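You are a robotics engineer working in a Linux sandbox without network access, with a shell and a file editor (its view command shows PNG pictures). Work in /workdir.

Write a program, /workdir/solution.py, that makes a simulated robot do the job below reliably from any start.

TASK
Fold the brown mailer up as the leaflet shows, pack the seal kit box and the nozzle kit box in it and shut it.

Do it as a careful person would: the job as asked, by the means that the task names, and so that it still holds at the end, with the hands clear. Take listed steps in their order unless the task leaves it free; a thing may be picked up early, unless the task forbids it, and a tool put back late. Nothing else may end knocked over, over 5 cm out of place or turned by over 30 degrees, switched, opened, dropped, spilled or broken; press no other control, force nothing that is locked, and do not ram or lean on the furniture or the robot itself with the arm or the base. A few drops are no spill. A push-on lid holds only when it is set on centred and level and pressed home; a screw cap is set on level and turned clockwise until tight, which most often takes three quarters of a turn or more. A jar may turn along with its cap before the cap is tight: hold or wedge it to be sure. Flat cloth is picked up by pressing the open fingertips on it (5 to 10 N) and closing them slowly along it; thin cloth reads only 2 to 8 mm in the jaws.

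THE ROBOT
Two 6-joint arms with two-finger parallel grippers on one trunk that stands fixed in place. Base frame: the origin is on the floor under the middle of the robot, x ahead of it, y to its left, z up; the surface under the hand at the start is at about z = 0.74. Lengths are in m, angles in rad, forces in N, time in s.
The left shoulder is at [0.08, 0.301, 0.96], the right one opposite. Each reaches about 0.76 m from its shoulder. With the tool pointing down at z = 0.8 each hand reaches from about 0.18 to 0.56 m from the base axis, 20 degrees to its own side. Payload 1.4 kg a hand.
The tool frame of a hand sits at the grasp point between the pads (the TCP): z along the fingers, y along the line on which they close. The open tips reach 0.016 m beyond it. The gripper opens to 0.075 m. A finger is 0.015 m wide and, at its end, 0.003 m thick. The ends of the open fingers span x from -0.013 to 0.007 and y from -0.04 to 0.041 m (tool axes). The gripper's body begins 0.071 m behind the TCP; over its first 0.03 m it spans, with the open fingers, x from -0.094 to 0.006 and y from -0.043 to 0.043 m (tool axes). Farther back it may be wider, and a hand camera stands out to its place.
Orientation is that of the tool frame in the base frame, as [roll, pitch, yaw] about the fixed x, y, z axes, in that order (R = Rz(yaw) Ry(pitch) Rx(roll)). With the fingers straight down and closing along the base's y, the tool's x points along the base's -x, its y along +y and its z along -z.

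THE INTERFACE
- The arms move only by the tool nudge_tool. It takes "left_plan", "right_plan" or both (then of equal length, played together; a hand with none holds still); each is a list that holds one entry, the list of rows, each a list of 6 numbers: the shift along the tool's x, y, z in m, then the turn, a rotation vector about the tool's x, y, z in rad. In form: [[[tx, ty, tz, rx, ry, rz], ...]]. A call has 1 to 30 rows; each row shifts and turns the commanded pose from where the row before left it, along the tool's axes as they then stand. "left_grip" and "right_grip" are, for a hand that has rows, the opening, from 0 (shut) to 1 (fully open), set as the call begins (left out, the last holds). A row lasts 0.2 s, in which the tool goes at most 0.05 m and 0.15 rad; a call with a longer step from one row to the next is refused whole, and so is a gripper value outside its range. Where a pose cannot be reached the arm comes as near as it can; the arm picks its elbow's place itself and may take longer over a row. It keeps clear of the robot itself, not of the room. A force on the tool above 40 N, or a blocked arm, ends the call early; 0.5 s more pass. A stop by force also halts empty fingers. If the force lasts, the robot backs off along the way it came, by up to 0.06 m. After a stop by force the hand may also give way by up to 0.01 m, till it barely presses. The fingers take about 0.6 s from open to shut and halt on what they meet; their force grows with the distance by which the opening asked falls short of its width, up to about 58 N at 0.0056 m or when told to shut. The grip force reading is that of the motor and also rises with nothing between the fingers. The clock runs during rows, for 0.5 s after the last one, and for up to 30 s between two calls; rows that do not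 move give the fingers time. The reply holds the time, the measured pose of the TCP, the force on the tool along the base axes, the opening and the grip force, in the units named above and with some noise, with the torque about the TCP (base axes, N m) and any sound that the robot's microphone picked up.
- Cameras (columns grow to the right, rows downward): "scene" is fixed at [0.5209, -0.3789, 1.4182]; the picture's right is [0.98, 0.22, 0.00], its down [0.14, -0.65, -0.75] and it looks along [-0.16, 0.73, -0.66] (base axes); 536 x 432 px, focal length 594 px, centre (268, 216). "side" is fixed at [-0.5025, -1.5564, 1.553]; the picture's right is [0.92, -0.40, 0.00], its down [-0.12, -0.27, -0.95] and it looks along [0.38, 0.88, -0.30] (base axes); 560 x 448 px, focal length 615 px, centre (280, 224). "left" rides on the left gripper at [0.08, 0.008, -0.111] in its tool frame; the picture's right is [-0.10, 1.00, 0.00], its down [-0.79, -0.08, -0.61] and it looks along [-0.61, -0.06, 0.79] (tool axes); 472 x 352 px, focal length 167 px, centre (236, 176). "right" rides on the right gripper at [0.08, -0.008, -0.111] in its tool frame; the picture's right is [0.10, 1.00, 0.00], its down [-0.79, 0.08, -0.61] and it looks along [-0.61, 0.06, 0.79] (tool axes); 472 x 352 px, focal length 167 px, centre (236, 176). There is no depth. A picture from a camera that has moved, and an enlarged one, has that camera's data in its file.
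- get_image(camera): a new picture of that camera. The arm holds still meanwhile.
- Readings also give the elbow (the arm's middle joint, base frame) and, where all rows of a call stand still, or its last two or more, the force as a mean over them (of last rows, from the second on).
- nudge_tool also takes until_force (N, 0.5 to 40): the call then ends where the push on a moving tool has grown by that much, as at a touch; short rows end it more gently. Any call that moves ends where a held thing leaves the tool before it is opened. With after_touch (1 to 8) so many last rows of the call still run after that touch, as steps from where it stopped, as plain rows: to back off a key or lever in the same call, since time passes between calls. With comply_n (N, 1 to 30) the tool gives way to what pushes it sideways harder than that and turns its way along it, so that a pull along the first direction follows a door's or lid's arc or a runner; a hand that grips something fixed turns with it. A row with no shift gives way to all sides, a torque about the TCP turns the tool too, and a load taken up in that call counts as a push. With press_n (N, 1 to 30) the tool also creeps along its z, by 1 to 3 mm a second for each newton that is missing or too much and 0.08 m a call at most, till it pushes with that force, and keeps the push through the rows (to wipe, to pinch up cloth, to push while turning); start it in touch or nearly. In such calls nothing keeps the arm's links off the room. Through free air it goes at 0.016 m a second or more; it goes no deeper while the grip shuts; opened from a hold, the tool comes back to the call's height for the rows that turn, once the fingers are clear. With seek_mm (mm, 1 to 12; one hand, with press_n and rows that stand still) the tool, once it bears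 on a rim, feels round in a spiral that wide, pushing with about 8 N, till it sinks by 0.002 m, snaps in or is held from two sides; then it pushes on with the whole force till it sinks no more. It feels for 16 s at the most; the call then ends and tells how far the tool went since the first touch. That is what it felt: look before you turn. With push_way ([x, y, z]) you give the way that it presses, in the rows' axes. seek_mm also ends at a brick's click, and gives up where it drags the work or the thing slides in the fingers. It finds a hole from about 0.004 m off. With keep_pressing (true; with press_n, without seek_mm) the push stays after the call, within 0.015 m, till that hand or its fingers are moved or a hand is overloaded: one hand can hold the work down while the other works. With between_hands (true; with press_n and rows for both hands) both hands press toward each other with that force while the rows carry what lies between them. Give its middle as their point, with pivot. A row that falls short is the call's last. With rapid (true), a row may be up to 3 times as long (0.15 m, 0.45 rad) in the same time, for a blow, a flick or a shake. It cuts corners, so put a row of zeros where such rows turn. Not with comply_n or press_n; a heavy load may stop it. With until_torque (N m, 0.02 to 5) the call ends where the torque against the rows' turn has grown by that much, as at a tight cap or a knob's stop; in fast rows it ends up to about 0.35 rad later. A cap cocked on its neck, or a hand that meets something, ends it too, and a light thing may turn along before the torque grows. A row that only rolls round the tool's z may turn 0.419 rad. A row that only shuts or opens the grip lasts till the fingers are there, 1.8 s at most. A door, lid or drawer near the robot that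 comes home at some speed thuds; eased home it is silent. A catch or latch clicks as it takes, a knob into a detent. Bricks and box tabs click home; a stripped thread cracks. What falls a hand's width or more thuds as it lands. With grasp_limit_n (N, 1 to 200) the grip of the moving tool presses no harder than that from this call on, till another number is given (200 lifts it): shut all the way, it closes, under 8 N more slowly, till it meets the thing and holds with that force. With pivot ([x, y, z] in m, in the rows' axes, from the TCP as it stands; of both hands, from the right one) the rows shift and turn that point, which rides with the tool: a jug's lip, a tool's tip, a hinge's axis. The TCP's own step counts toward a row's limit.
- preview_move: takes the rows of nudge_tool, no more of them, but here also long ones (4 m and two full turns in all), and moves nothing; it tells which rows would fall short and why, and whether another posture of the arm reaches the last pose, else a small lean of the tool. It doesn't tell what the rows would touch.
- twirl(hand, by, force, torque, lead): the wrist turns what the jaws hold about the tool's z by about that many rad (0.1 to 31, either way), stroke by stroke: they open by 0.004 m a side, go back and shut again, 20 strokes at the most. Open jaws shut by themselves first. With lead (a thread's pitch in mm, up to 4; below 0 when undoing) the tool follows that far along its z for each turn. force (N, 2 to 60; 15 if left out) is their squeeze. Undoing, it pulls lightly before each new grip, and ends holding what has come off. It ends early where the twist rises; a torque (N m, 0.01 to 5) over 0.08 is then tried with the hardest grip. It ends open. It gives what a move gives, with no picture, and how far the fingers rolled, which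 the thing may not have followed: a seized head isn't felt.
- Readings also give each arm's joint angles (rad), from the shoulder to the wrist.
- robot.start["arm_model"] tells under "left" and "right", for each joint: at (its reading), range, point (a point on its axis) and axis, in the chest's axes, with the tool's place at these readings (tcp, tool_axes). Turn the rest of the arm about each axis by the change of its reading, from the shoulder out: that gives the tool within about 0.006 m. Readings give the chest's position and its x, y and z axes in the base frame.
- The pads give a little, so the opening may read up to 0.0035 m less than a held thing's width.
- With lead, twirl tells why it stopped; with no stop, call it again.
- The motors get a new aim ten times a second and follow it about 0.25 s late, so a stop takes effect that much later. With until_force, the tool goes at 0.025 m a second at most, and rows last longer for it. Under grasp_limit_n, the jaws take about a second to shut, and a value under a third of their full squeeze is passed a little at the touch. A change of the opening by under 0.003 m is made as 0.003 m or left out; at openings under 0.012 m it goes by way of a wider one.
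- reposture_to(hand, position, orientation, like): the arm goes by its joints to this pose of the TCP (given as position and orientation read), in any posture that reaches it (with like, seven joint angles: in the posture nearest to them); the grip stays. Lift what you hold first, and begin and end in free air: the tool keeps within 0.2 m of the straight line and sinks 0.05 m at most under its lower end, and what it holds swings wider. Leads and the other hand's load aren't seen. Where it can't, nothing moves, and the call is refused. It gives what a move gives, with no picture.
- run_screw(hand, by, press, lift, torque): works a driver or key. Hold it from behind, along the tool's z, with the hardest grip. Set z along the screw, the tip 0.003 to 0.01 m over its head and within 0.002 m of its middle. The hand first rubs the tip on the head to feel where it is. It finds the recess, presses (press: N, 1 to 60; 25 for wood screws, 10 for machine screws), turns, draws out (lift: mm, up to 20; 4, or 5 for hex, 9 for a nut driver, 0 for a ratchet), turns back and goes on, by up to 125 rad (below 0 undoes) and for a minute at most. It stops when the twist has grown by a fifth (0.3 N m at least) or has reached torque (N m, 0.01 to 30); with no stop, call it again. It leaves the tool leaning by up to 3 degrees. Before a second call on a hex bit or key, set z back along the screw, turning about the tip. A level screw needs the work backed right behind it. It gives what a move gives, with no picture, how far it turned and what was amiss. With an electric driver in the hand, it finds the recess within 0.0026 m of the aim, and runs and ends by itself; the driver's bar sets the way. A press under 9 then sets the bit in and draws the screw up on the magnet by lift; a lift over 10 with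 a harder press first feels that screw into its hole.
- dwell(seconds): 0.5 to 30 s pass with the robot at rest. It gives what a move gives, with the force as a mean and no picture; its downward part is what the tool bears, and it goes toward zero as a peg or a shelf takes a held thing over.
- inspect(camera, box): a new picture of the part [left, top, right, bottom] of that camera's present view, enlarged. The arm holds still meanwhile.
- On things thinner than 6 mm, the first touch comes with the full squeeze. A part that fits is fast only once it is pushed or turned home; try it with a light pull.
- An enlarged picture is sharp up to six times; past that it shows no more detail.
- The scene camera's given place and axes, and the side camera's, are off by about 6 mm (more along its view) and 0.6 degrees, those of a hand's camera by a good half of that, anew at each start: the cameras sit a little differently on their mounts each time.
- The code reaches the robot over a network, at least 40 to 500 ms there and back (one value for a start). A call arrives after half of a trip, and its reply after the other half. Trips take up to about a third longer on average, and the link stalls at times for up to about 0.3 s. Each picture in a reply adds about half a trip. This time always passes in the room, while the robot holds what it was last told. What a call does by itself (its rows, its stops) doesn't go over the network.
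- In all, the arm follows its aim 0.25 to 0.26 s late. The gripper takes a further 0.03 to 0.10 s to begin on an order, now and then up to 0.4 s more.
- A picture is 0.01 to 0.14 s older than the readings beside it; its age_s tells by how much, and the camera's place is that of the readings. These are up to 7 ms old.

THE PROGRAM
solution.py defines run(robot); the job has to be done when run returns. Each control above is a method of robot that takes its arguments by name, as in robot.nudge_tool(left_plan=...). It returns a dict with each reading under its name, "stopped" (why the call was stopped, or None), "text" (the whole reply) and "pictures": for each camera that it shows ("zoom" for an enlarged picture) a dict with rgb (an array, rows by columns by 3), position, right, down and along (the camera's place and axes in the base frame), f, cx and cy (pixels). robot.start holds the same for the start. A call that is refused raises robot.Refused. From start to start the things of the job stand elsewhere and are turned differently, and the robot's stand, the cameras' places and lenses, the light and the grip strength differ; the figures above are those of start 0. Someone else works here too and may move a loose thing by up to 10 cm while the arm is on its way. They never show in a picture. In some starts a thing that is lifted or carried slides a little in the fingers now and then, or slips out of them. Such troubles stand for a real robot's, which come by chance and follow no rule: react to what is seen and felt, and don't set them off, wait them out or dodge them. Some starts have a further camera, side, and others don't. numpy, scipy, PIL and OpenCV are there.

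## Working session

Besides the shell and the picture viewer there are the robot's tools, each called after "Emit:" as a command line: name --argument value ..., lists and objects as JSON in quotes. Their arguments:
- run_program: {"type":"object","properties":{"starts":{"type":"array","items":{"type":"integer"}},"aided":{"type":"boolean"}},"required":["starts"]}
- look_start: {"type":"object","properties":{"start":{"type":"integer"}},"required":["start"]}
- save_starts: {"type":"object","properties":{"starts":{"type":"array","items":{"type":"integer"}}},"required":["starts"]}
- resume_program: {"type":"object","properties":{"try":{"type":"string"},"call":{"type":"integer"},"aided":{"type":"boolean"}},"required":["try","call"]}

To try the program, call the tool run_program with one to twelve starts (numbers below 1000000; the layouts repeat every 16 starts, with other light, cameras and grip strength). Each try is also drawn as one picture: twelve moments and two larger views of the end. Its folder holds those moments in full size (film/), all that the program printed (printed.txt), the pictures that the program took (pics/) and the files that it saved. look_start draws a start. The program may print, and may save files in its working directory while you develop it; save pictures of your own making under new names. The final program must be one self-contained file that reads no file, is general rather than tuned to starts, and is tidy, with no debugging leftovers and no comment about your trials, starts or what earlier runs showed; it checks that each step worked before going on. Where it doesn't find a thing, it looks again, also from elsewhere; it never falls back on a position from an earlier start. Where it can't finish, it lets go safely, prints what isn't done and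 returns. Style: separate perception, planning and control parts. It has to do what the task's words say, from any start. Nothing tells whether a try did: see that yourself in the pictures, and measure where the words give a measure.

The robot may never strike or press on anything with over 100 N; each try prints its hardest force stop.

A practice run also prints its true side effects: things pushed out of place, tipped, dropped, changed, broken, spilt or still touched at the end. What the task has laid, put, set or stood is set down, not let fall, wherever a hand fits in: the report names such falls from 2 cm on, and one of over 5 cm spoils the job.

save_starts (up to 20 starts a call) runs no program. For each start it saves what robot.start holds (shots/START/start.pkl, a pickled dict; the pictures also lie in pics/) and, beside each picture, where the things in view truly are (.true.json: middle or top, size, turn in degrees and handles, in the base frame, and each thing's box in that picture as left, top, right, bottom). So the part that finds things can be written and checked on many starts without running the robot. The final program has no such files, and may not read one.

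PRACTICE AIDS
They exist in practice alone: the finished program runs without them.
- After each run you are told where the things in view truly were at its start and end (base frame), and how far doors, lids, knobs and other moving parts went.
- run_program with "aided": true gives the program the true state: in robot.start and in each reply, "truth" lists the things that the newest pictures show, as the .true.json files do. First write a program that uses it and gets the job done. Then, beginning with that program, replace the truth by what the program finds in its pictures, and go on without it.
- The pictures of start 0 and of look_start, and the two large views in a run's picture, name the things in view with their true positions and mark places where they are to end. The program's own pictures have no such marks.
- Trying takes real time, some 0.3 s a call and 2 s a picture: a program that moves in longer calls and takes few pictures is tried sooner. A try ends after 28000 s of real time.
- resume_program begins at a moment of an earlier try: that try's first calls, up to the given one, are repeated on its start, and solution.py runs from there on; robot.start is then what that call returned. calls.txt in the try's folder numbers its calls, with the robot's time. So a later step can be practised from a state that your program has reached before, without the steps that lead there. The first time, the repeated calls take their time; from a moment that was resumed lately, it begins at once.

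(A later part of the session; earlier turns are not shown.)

View /workdir/w/a.png

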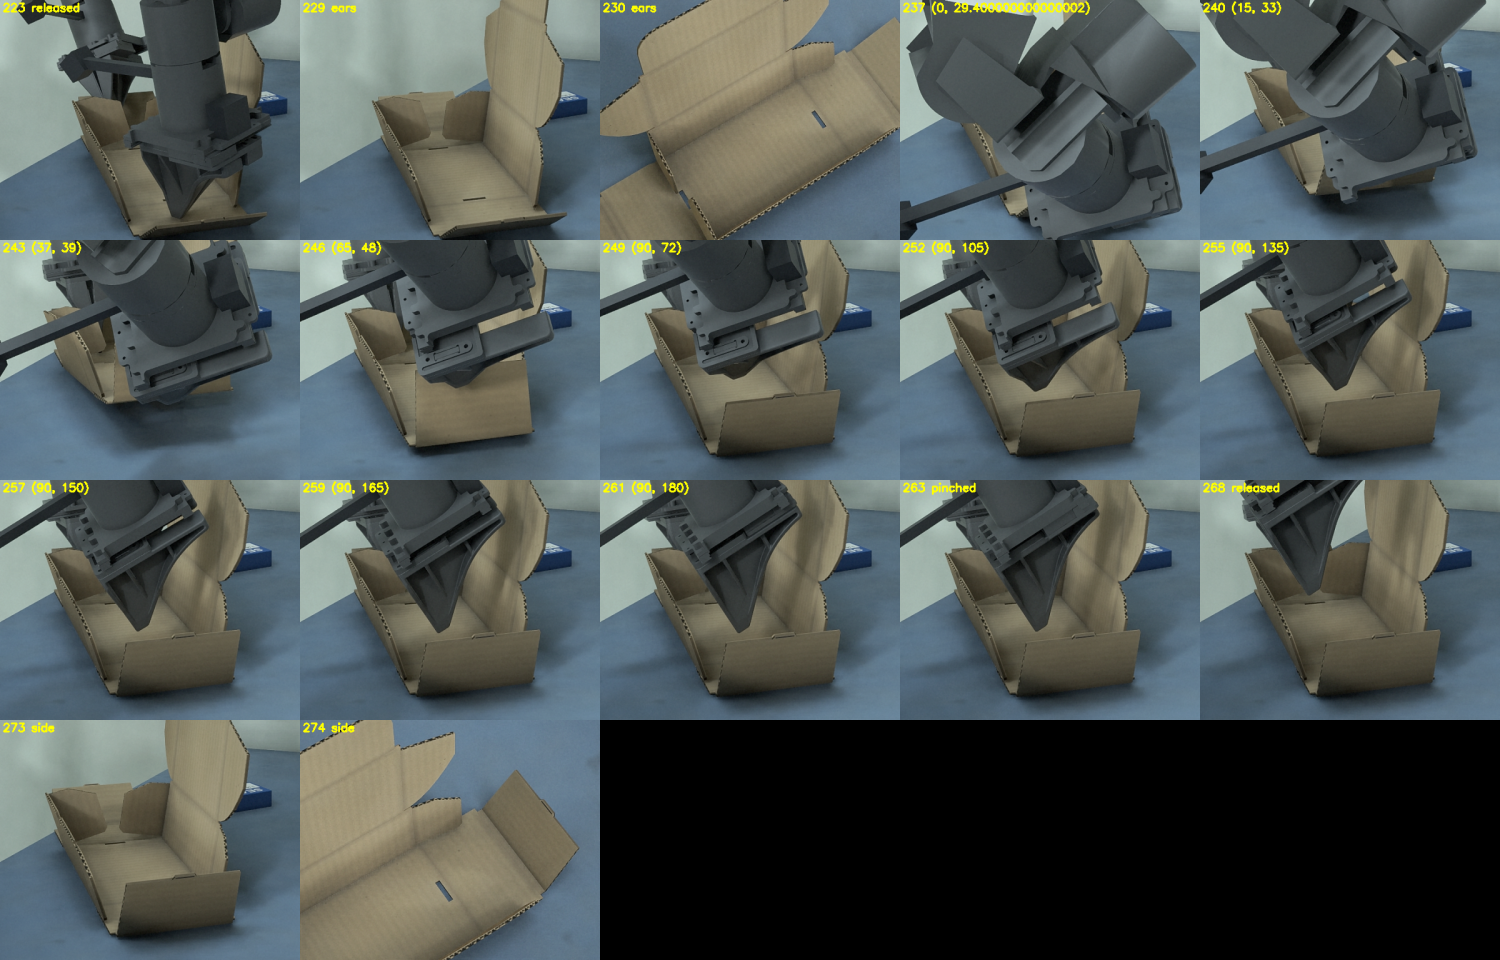

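```bash
cd /workdir && ls -la . p dev w src && wc -l p/*.py dev/harness.py
```

```text
.:
total 144
drwxr-xr-x 11 agent agent  4096 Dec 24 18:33 .
drwxr-xr-x 22 root  root   4096 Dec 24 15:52 ..
drwxr-xr-x  2 agent agent  4096 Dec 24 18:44 __pycache__
-rwxr-xr-x  1 agent agent   703 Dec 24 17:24 b.py
drwxr-xr-x  2 agent agent  4096 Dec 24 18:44 dev
-rwxr-xr-x  1 agent agent  1676 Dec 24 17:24 dry.py
-rwxr-xr-x  1 agent agent   632 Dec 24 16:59 mk.py
-rwxr-xr-x  1 agent agent   189 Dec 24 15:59 mk.sh
drwxr-xr-x  2 agent agent  4096 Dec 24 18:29 p
drwxr-xr-x  2 agent agent  4096 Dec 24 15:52 pics
drwxr-xr-x 41 agent agent  4096 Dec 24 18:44 runs
-rwxr-xr-x  1 agent agent   620 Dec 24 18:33 sh.py
drwxr-xr-x 18 agent agent  4096 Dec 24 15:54 shots
-rw-r--r--  1 agent agent 72133 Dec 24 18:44 solution.py
drwxr-xr-x  2 agent agent  4096 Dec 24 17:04 src
drwxr-xr-x  3 agent agent  4096 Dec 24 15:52 start0
drwxr-xr-x  2 agent agent  4096 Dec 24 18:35 w

dev:
total 32
drwxr-xr-x  2 agent agent 4096 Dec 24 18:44 .
drwxr-xr-x 11 agent agent 4096 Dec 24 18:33 ..
-rw-r--r--  1 agent agent  418 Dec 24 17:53 e1.py
-rw-r--r--  1 agent agent  182 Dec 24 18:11 e2.py
-rw-r--r--  1 agent agent  473 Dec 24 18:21 e3.py
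-rw-r--r--  1 agent agent  601 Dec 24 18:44 e4.py
-rw-r--r--  1 agent agent 6753 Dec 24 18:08 harness.py

p:
total 84
drwxr-xr-x  2 agent agent  4096 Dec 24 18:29 .
drwxr-xr-x 11 agent agent  4096 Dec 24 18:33 ..
-rw-r--r--  1 agent agent  6164 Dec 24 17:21 a_base.py
-rw-r--r--  1 agent agent  5581 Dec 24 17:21 b_arm.py
-rw-r--r--  1 agent agent  4248 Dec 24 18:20 c_mailer.py
-rw-r--r--  1 agent agent  1900 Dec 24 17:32 d_calib.py
-rw-r--r--  1 agent agent 11811 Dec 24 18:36 f_plan.py
-rw-r--r--  1 agent agent 15497 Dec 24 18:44 g_strokes.py
-rw-r--r--  1 agent agent  6410 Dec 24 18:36 h_control.py
-rw-r--r--  1 agent agent  8456 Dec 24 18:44 j_job.py

src:
total 64
drwxr-xr-x  2 agent agent 4096 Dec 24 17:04 .
drwxr-xr-x 11 agent agent 4096 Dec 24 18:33 ..
-rw-r--r--  1 agent agent 2577 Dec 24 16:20 cal.py
-rw-r--r--  1 agent agent 1942 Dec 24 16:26 geom.py
-rw-r--r--  1 agent agent 1908 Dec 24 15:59 kin.py
-rw-r--r--  1 agent agent 9259 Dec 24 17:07 rig.py
-rw-r--r--  1 agent agent 2915 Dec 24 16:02 vis0.py
-rw-r--r--  1 agent agent 2281 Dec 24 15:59 x1.py
-rw-r--r--  1 agent agent 2283 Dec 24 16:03 x2.py
-rw-r--r--  1 agent agent  925 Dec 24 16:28 x3.py
-rw-r--r--  1 agent agent 1333 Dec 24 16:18 x4.py
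-rw-r--r--  1 agent agent 1777 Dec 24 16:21 x5.py
-rw-r--r--  1 agent agent  911 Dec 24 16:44 x6.py
-rw-r--r--  1 agent agent  198 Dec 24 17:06 x7.py

w:
total 24712
drwxr-xr-x  2 agent agent    4096 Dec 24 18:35 .
drwxr-xr-x 11 agent agent    4096 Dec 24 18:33 ..
-rw-r--r--  1 agent agent 1631892 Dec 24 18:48 a.png
-rw-r--r--  1 agent agent 3394600 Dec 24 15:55 all_left.png
-rw-r--r--  1 agent agent 3767358 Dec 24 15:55 all_right.png
-rw-r--r--  1 agent agent 3694315 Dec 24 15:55 all_scene.png
-rw-r--r--  1 agent agent 3456867 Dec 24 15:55 all_side.png
-rw-r--r--  1 agent agent 1439346 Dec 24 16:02 b.png
-rw-r--r--  1 agent agent   91328 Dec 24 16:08 cal.pkl
-rw-r--r--  1 agent agent    1240 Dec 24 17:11 e1.py
-rw-r--r--  1 agent agent    1384 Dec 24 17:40 fmap.py
-rw-r--r--  1 agent agent     645 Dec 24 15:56 geo.py
-rw-r--r--  1 agent agent     642 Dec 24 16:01 grip.py
-rw-r--r--  1 agent agent     850 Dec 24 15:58 k0.py
-rw-r--r--  1 agent agent 2996110 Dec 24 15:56 leaf.png
-rw-r--r--  1 agent agent    2604 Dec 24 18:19 lib.py
-rw-r--r--  1 agent agent    1472 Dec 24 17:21 maps.py
-rw-r--r--  1 agent agent    2633 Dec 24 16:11 models.pkl
-rw-r--r--  1 agent agent 1491607 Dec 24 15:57 ortho.png
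-rw-r--r--  1 agent agent    1225 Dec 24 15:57 ortho.py
-rw-r--r--  1 agent agent 1485359 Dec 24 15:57 ortho_raw.png
-rw-r--r--  1 agent agent     855 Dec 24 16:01 outline.py
-rw-r--r--  1 agent agent 1728669 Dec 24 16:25 prev.pkl
-rw-r--r--  1 agent agent    1067 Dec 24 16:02 t1.py
-rw-r--r--  1 agent agent     647 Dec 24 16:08 t2.py
-rw-r--r--  1 agent agent    2093 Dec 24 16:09 t3.py
-rw-r--r--  1 agent agent     444 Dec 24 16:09 t4.py
-rw-r--r--  1 agent agent    2109 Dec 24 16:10 t5.py
-rw-r--r--  1 agent agent    1633 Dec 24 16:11 t6.py
-rw-r--r--  1 agent agent     596 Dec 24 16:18 t7.py
-rw-r--r--  1 agent agent    1817 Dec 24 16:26 t8.py
-rw-r--r--  1 agent agent     738 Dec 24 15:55 truth.py
-rw-r--r--  1 agent agent     348 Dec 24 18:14 u1.py
-rw-r--r--  1 agent agent    1358 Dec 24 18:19 u2.py
-rw-r--r--  1 agent agent     765 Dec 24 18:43 u3.py
-rw-r--r--  1 agent agent     287 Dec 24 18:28 u4.py
-rw-r--r--  1 agent agent     616 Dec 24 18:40 u5.py
  174 p/a_base.py
  123 p/b_arm.py
   89 p/c_mailer.py
   39 p/d_calib.py
  246 p/f_plan.py
  275 p/g_strokes.py
  128 p/h_control.py
  159 p/j_job.py
  100 dev/harness.py
 1333 total
```

```bash
cd /workdir && cat p/a_base.py p/b_arm.py p/c_mailer.py p/d_calib.py
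```

```text
"""Fold the brown mailer, pack the two kit boxes in it and shut it.

Parts: geometry (arms, mailer), perception, planning, control, and the job itself.
Lengths are in mm and angles in degrees, except for joint angles (rad) and at the robot's interface.
A pose is a 4x4 matrix. A hand's pose has the tool's axes and sits midway between the fingertips.
"""
import itertools
from dataclasses import dataclass, field, replace
from functools import cached_property, lru_cache

import cv2
import numpy as np
from scipy import ndimage
from scipy.optimize import least_squares
from scipy.spatial import ConvexHull, cKDTree
from scipy.spatial.transform import Rotation

HANDS = ("left", "right")
OTHER = {"left": "right", "right": "left"}
X, Y, Z = np.eye(3)
TABLE_Z = 740.0


class Trouble(Exception):
    """A step of the job cannot be done or did not work."""


# ======================================================================================
# Geometry: poses and solids. These functions take stacks of poses as well as single ones.
# ======================================================================================

def vec(*values):
    return np.array(values, float)


def unit(v):
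    return v / np.linalg.norm(v, axis=-1, keepdims=True)


def sin(degrees):
    return np.sin(np.radians(degrees))


def cos(degrees):
    return np.cos(np.radians(degrees))


def wrap(degrees, period=360):
    return (degrees + period / 2) % period - period / 2


def heading(degrees):
    return np.stack([cos(degrees), sin(degrees), np.zeros_like(degrees)], -1)


SKEW = np.cross(np.eye(3)[:, None], np.eye(3)).transpose(0, 2, 1).reshape(3, 9)


def rotation(axis, rad):
    """The pose of a turn about a unit axis through the origin."""
    k = (axis @ SKEW).reshape(np.shape(axis)[:-1] + (3, 3))
    rad = np.asarray(rad, float)[..., None, None]
    return pose(axes=np.eye(3) + np.sin(rad) * k + (1 - np.cos(rad)) * (k @ k))


def turn(axis, degrees):
    return rotation(axis, np.radians(degrees))


def from_rotvec(v):
    return pose(axes=cv2.Rodrigues(np.asarray(v, float))[0])


def to_rotvec(p):
    return Rotation.from_matrix(p[..., :3, :3]).as_rotvec()


def pose(point=(0, 0, 0), axes=np.eye(3)):
    result = np.zeros(np.broadcast_shapes(np.shape(point)[:-1], axes.shape[:-2]) + (4, 4))
    result[..., :3, :3], result[..., :3, 3], result[..., 3, 3] = axes[..., :3, :3], point, 1
    return result


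def place_of(p):
    return p[..., :3, 3]


def inverse(p):
    return pose(axes=p.swapaxes(-1, -2)) @ pose(-place_of(p))


def apply(p, points):
    points = np.asarray(points)
    return points @ p[..., :3, :3].swapaxes(-1, -2) + (place_of(p) if points.ndim == 1 else p[..., None, :3, 3])


def on_table(x, y, yaw):
    return pose(np.stack([x, y, np.full(np.shape(x), TABLE_Z)], -1), turn(Z, yaw))


def yaw_of(p):
    return np.degrees(np.arctan2(p[..., 1, 0], p[..., 0, 0]))


def blend(a, b, t):
    return pose(place_of(a + t * (b - a)), a @ from_rotvec(t * to_rotvec(inverse(a) @ b)))


def apart(a, b):
    """Distance and angle between two poses."""
    cosine = ((a * b)[..., :3, :3].sum((-1, -2)) - 1) / 2
    return np.linalg.norm(place_of(a - b), axis=-1), np.degrees(np.arccos(np.clip(cosine, -1, 1)))


def grid(*ranges):
    """Every combination of the given values, one array for each range."""
    return [values.ravel() for values in np.meshgrid(*(np.asarray(r, float) for r in ranges), indexing="ij")]


def along_edges(corners, step, closed=True):
    """Points on a polygon's edges, at most `step` apart."""
    corners = np.asarray(corners, float)
    ends = np.roll(corners, -1, 0) if closed else corners[1:]
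    return np.vstack([np.linspace(a, b, int(np.linalg.norm(b - a) / step) + 1, endpoint=False)
                      for a, b in zip(corners, ends)])


def block(low, high):
    return np.array(list(itertools.product(*zip(low, high))), float)


def rod(start, end, radius):
    start, end = vec(*start), vec(*end)
    way = unit(end - start)
    ring = apply(turn(way, np.arange(22.5, 360, 45)), unit(np.cross(way, X if abs(way[0]) < .8 else Y))) * radius * 1.05
    return np.vstack([start + ring, end + ring])


class Solid:
    """A union of convex pieces, with points on its edges and a table of distances around it."""

    def __init__(self, pieces, step, cell, reach):
        self.hulls, self.cell, self.reach = [ConvexHull(corners) for corners in pieces], cell, reach
        points = []
        for corners, hull in zip(pieces, self.hulls):
            points.append(corners[hull.vertices])
            for face, (simplex, neighbours) in enumerate(zip(hull.simplices, hull.neighbors)):
                for k, other in enumerate(neighbours):
                    if other > face and hull.equations[face, :3] @ hull.equations[other, :3] < .999:
                        points.append(along_edges(corners[np.delete(simplex, k)], step, False)[1:])
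        self.points = np.unique(np.vstack(points).round(1), axis=0)
        self.low = self.points.min(0) - reach - cell

    @cached_property
    def table(self):
        x, y, z = np.ix_(*(np.arange(a, b + self.reach + 2 * self.cell, self.cell, dtype=np.float32)
                           for a, b in zip(self.low, self.points.max(0))))
        table = np.float32(self.reach)
        for hull in self.hulls:
            piece = np.float32(-np.inf)
            for a, b, c, d in np.unique(hull.equations.round(4), axis=0).astype(np.float32):
                piece = np.maximum(piece, a * x + b * y + (c * z + d))
            table = np.minimum(table, piece)
        return table

    def distance(self, places, points):
        """Least signed distance of the points from the solid at each of its places, `reach` at the most."""
        if not len(points):
            return np.full(places.shape[:-2], float(self.reach))
        to_cells = (pose(self.cell / 2 - self.low) @ inverse(places))[..., :3, :].astype(np.float32) / self.cell
        cells = (to_cells @ np.c_[points, np.ones(len(points))].T.astype(np.float32)).astype(np.int32)
        return self.table.ravel()[np.ravel_multi_index(tuple(np.moveaxis(cells, -2, 0)), self.table.shape, "clip")].min(-1)


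# ======================================================================================
# Geometry: the arms
# ======================================================================================

SHOULDER = {"left": vec(60, 300, 960), "right": vec(60, -300, 960)}
MIRROR = {"left": -1, "right": 1}
UPPER_ARM, FOREARM, WRIST_DROP = 264.0, vec(245, 0, 60), 74.0
TCP_TO_TIP = 16.0
TIP_TO_WRIST = vec(-44, 0, -166.3 - TCP_TO_TIP)
TOOL_DOWN = turn(Y, 180)
JOINT_LOW = vec(-2.583, -1.535, .035, -1.535, .035, -2.059)
JOINT_HIGH = vec(3.019, 2.059, 3.054, 1.535, 3.106, 2.059)
JOINT_STIFFNESS = vec(80, 80, 80, 10, 10, 10) * 1000      # N mm / rad
FULL_OPENING = 75.0
TIP_HALF_WIDTH, TIP_THICKNESS = 6.0, 2.3


def links(hand, q, stretch=(0, 0)):
    """Poses of the upper arm, the forearm, the wrist and the hand at joint angles q."""
    s, q = MIRROR[hand], np.moveaxis(q, -1, 0)
    upper = pose(SHOULDER[hand]) @ rotation(Z, s * q[0]) @ pose(20 * X) @ rotation(Y, q[1])
    fore = upper @ pose((UPPER_ARM + stretch[0]) * Z) @ rotation(Y, q[2] - np.pi / 2)
    wrist = fore @ pose(FOREARM + stretch[1] * X) @ rotation(Y, q[3] - np.pi / 2) @ pose(-WRIST_DROP * Z)
    tool = wrist @ rotation(X, -s * (q[4] - np.pi / 2)) @ rotation(Z, -s * q[5]) @ TOOL_DOWN @ pose(-TIP_TO_WRIST)
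    return upper, fore, wrist, tool


def forward(hand, q):
    return links(hand, q)[3]


def solve(hand, target):
    """Joint angles for a hand pose."""
    s = MIRROR[hand]
    w = np.moveaxis(apply(target, TIP_TO_WRIST) - SHOULDER[hand], -1, 0)
    swing = np.arctan2(w[1], w[0])
    m = np.moveaxis(rotation(Z, -swing) @ target @ TOOL_DOWN, (-2, -1), (0, 1))
    lean, pitch, roll = -np.arcsin(np.clip(m[1, 2], -1, 1)), np.arctan2(m[0, 2], m[2, 2]), np.arctan2(m[1, 0], m[1, 1])
    out, up = np.hypot(w[0], w[1]) - 20 + WRIST_DROP * np.sin(pitch), w[2] + WRIST_DROP * np.cos(pitch)
    fore = np.linalg.norm(FOREARM)
    bend = np.arccos(np.clip((out ** 2 + up ** 2 - UPPER_ARM ** 2 - fore ** 2) / (2 * UPPER_ARM * fore), -1, 1))
    q1 = np.arctan2(out, up) - np.arctan2(fore * np.sin(bend), UPPER_ARM + fore * np.cos(bend))
    q2 = bend + np.arctan2(FOREARM[2], FOREARM[0])
    return np.stack([s * swing, q1, q2, pitch + np.pi - q1 - q2, np.pi / 2 - s * lean, -s * roll], -1)


def joint_margin(q):
    """How far the joints are from their limits and the elbow from straight (rad; below 0: out of reach)."""
    return np.minimum(np.minimum(q - JOINT_LOW, JOINT_HIGH - q).min(-1), (q[..., 2] - .45) / 2)


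def joint_axes(hand, q):
    """Directions of the six joint axes, a point on each, and the hand's pose."""
    s = MIRROR[hand]
    upper, fore, wrist, tool = links(hand, q)
    side = upper[:3, 1]
    axes = np.array([s * Z, side, side, side, -s * wrist[:3, 0], s * tool[:3, 2]])
    points = np.array([SHOULDER[hand], place_of(upper), place_of(fore), apply(fore, FOREARM), place_of(wrist), place_of(wrist)])
    return axes, points, tool


def give(hand, q, force, at):
    """How far the soft joints yield when this point of the hand exerts this force."""
    axes, points, tool = joint_axes(hand, q)
    return np.cross(axes, apply(tool, at) - points) @ force / JOINT_STIFFNESS


def gravity_torque(hand, q):
    """The joints' load in N m."""
    axes, o, tool = joint_axes(hand, q)
    masses = [(1.2, (o[1] + o[2]) / 2, 2), (1.0, (o[2] + o[3]) / 2, 3), (.45, (o[3] + o[4]) / 2, 4),
              (.4, o[4], 5), (.7, apply(tool, (-40, 0, -106)), 6)]
    torque = np.zeros(6)
    for mass, centre, carried_by in masses:
        lever = (centre - o[:carried_by]) / 1000
        torque[:carried_by] += 9.81 * mass * (lever[:, 0] * axes[:carried_by, 1] - lever[:, 1] * axes[:carried_by, 0])
    return torque


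def finger_pieces():
    """A finger, its pad in the plane y = 0 and its back toward +y."""
    def slab(outline):
        thickness = np.interp([-z for _, z in outline], [0, 31, 82], [TIP_THICKNESS, 7.5, 21])
        return np.array([(x, y, z) for (x, z), t in zip(outline, thickness) for y in (0, t)])
    return [slab([(6.3, 0), (-6, 0), (-31, -31), (6.3, -31)]),
            slab([(6.3, -31), (-31, -31), (-63, -63), (-63, -87), (6.3, -87)]),
            slab([(-63, -63), (-94, -73), (-94, -87), (-63, -87)])]


def palm_pieces(hand):
    y = -8 * MIRROR[hand]
    return [block((-94, -43, -117), (6, 43, -87)), rod((-44, 0, -116), (-44, 0, -211), 29),
            block((-94, -10, -146), (-73, 10, -116)), block((72, y - 14, -150), (102, y + 14, -120)),
            block((-15, y - 5, -146), (80, y + 5, -130))]


FINGER = Solid(finger_pieces(), 20, 1, 30)
PALM = {hand: Solid(palm_pieces(hand), 25, 2.5, 60) for hand in HANDS}
WRIST = Solid([rod((8, 0, 0), (70, 0, 0), 29), block((20, -30, 0), (50, 30, 74)), rod((0, -35, 74), (0, 35, 74), 32)], 40, 4, 60)
FORE = Solid([rod((0, -40, 0), (0, 40, 0), 40), rod((30, 0, 58), (245, 0, 60), 30)], 40, 4, 60)
TRUNK_FRONT, TRUNK_TOP = 152.0, 853.0


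def finger_parts(tool, opening):
    """Solids with their places."""
    shift = pose(np.multiply.outer(opening / 2, Y))
    return [(FINGER, tool @ shift), (FINGER, tool @ np.diag([1., -1, 1, 1]) @ shift)]


def arm_parts(hand, q, opening):
    """Two fingers, the palm, the wrist and the forearm."""
    _, fore, wrist, tool = links(hand, q)
    return finger_parts(tool, opening) + [(PALM[hand], tool), (WRIST, wrist), (FORE, fore)]


def parts_points(parts):
    return np.concatenate([apply(places, solid.points) for solid, places in parts], -2)


def parts_distance(parts, points):
    return np.min([solid.distance(places, points) for solid, places in parts], 0)




# ======================================================================================
# Geometry: the mailer
# Its frame lies on the table under the middle of the floor panel: x to the right, y toward the lid.
# ======================================================================================

BOARD = 3.0
HALF_DEPTH, WALL_HEIGHT = 51.5, 63.1
EAR_X, OUTER_X, TOP_X, INNER_X, INNER_END = 85.0, 88.0, 151.3, 158.0, 218.4
LID_Y, WING_X, TUCK_Y, TUCK_END = 114.6, 76.5, 214.0, 271.0
SIDES = {"left": -1, "right": 1}


@dataclass
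class Panel:
    """One stiff panel: its outline on the flat blank and the crease that joins it to its parent."""
    outline: np.ndarray
    parent: str = None
    hinge: tuple = (0, 0)
    outward: tuple = (0, 1)

    def __post_init__(self):
        self.outline = np.array(self.outline, float)
        if cv2.contourArea(self.outline.astype(np.float32), True) < 0:
            self.outline = self.outline[::-1]
        self.out, self.pivot = vec(*self.outward, 0), vec(*self.hinge, BOARD / 2)
        self.axis = np.cross(self.out, Z)
        lattice = np.stack(grid(*[np.arange(-120, 120, 6)] * 2), 1) @ turn(Z, 17)[:2, :2] + self.outline.mean(0)
        inside = [p for p in lattice if cv2.pointPolygonTest(self.outline.astype(np.float32), p, True) > 2]
        flat = np.vstack([along_edges(self.outline, 4), np.reshape(inside, (-1, 2))])
        self.points = np.c_[flat, np.full(len(flat), BOARD / 2)]

    def covers(self, points):
        """Whether these points of the flat blank lie within the panel's hull."""
        sides = ConvexHull(self.outline).equations
        return (points @ sides[:, :2].T + sides[:, 2] < 0).all(-1)

    def fold(self, angle):
        return pose(self.pivot) @ turn(self.axis, angle) @ pose(-self.pivot)


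def symmetric(half):
    return half + [(-x, y) for x, y in reversed(half)]


def make_panels():
    notch = [(11, -LID_Y), (9.5, -109.1), (5.5, -105.1), (.1, -103.6)]
    panels = {
        "floor": Panel(symmetric([(OUTER_X, -HALF_DEPTH), (OUTER_X, HALF_DEPTH)])),
        "front": Panel(symmetric([(85.3, -HALF_DEPTH), (85.3, -LID_Y)] + notch), "floor", (0, -HALF_DEPTH), (0, -1)),
        "back": Panel(symmetric([(85.3, HALF_DEPTH), (85.3, LID_Y), (77.5, LID_Y)]), "floor", (0, HALF_DEPTH)),
        "lid": Panel(symmetric([(77.5, LID_Y), (77.5, 117.6), (77.5, 208), (77.5, 214.5), (72.3, 214.5)]), "back", (0, LID_Y)),
        "tuck": Panel(symmetric([(72.3, 214.5), (72.3, 250), (70.6, 257.5), (66, 264.5), (58.8, 269.3),
                                 (51.5, TUCK_END)]), "lid", (0, TUCK_Y))}
    ear = vec((85.3, 54.7), (131.8, 54.7), (131.8, 96.5), (107, 111), (85.3, 112.3))
    wing = vec((77.5, 117.6), (84, 118.1), (92.5, 120.7), (103.7, 127.7), (113, 136), (121.8, 146.5),
               (130.6, 159.5), (130.6, 188.5), (77.5, 208))
    outer = vec((OUTER_X, -53), (TOP_X, -53), (TOP_X, -48.6), (TOP_X, 48.6), (TOP_X, 53), (OUTER_X, 53))
    top = vec((TOP_X, -48.6), (INNER_X, -48.3), (INNER_X, 48.3), (TOP_X, 48.6))
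    inner = vec((INNER_X, -48.3), (INNER_END, -45.6), (INNER_END, -10.5), (221.2, -8), (221.2, 8),
                (INNER_END, 10.5), (INNER_END, 45.6), (INNER_X, 48.3))
    for side, s in SIDES.items():
        for name, outline, parent, hinge_x in [
                ("front ear", ear * (1, -1), "front", EAR_X), ("back ear", ear, "back", EAR_X),
                ("wing", wing, "lid", WING_X), ("outer", outer, "floor", OUTER_X),
                ("top", top, side + " outer", TOP_X), ("inner", inner, side + " top", INNER_X)]:
            panels[f"{side} {name}"] = Panel(outline * (s, 1), parent, (s * hinge_x, 0), (s, 0))
    return panels


PANELS = make_panels()


def panel_poses(angles):
    """Where each panel of the flat blank has gone at these crease angles, in the mailer's frame."""
    poses = {"floor": np.eye(4)}
    for name, panel in PANELS.items():
        if panel.parent:
            angle = angles.get(name, 0)
            poses[name] = poses[panel.parent] @ panel.fold(angle) if angle else poses[panel.parent]
    return poses


def card_points(angles, names=PANELS):
    poses = panel_poses(angles)
    return np.vstack([np.zeros((0, 3))] + [apply(poses[name], PANELS[name].points) for name in names])


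# ======================================================================================
# Perception: where the hands truly are
# ======================================================================================

class ArmModel:
    """Maps an arm's readings to the true pose of its hand and camera, and true poses to commands.

    Parameters: joint offsets (6), shift (3) and tilt (2) of the shoulder, link lengths (2), sag per load (4),
    play in the wrist (2), shift (3) and turn (3) of the camera on its mount.
    """
    USUAL = np.r_[[0] * 10, -.012, -1.7, -2, .0005, 0, .004, .003, .002, .001, [0] * 6]
    SPREAD = np.r_[[.05] * 6, [12] * 3, [.015] * 2, 2, 2, .001, .001, .003, .004, .0015, .0015, [4] * 3, [.006] * 3]
    LAG = vec(.0018, .0006, .0006, .0006, .001, 0)

    def __init__(self, hand, mount):
        self.hand, self.mount, self.values = hand, mount, self.USUAL.copy()

    def tool(self, q, values=None, load=None):
        v = self.values if values is None else values
        load = gravity_torque(self.hand, q) if load is None else load
        q = q + v[:6]
        q[..., 1:5] += v[13:17] * (load[..., 1:5] - (7, 5, 0, 0))
        q[..., 3:5] += v[17:19] * np.tanh(load[..., 3:5] / .03)
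        base = pose(SHOULDER[self.hand] + v[6:9]) @ rotation(X, v[9]) @ rotation(Y, v[10]) @ pose(-SHOULDER[self.hand])
        return base @ links(self.hand, q, v[11:13])[3]

    def camera(self, q, values=None, load=None):
        v = self.values if values is None else values
        return self.tool(q, v, load) @ pose(v[19:22]) @ self.mount @ from_rotvec(v[22:25])

    def command(self, target):
        """The joint readings at which the hand is truly at this pose."""
        aim = target
        for _ in range(4):
            q = solve(self.hand, aim)
            aim = forward(self.hand, q) @ inverse(self.tool(q)) @ target
        return solve(self.hand, aim)
```

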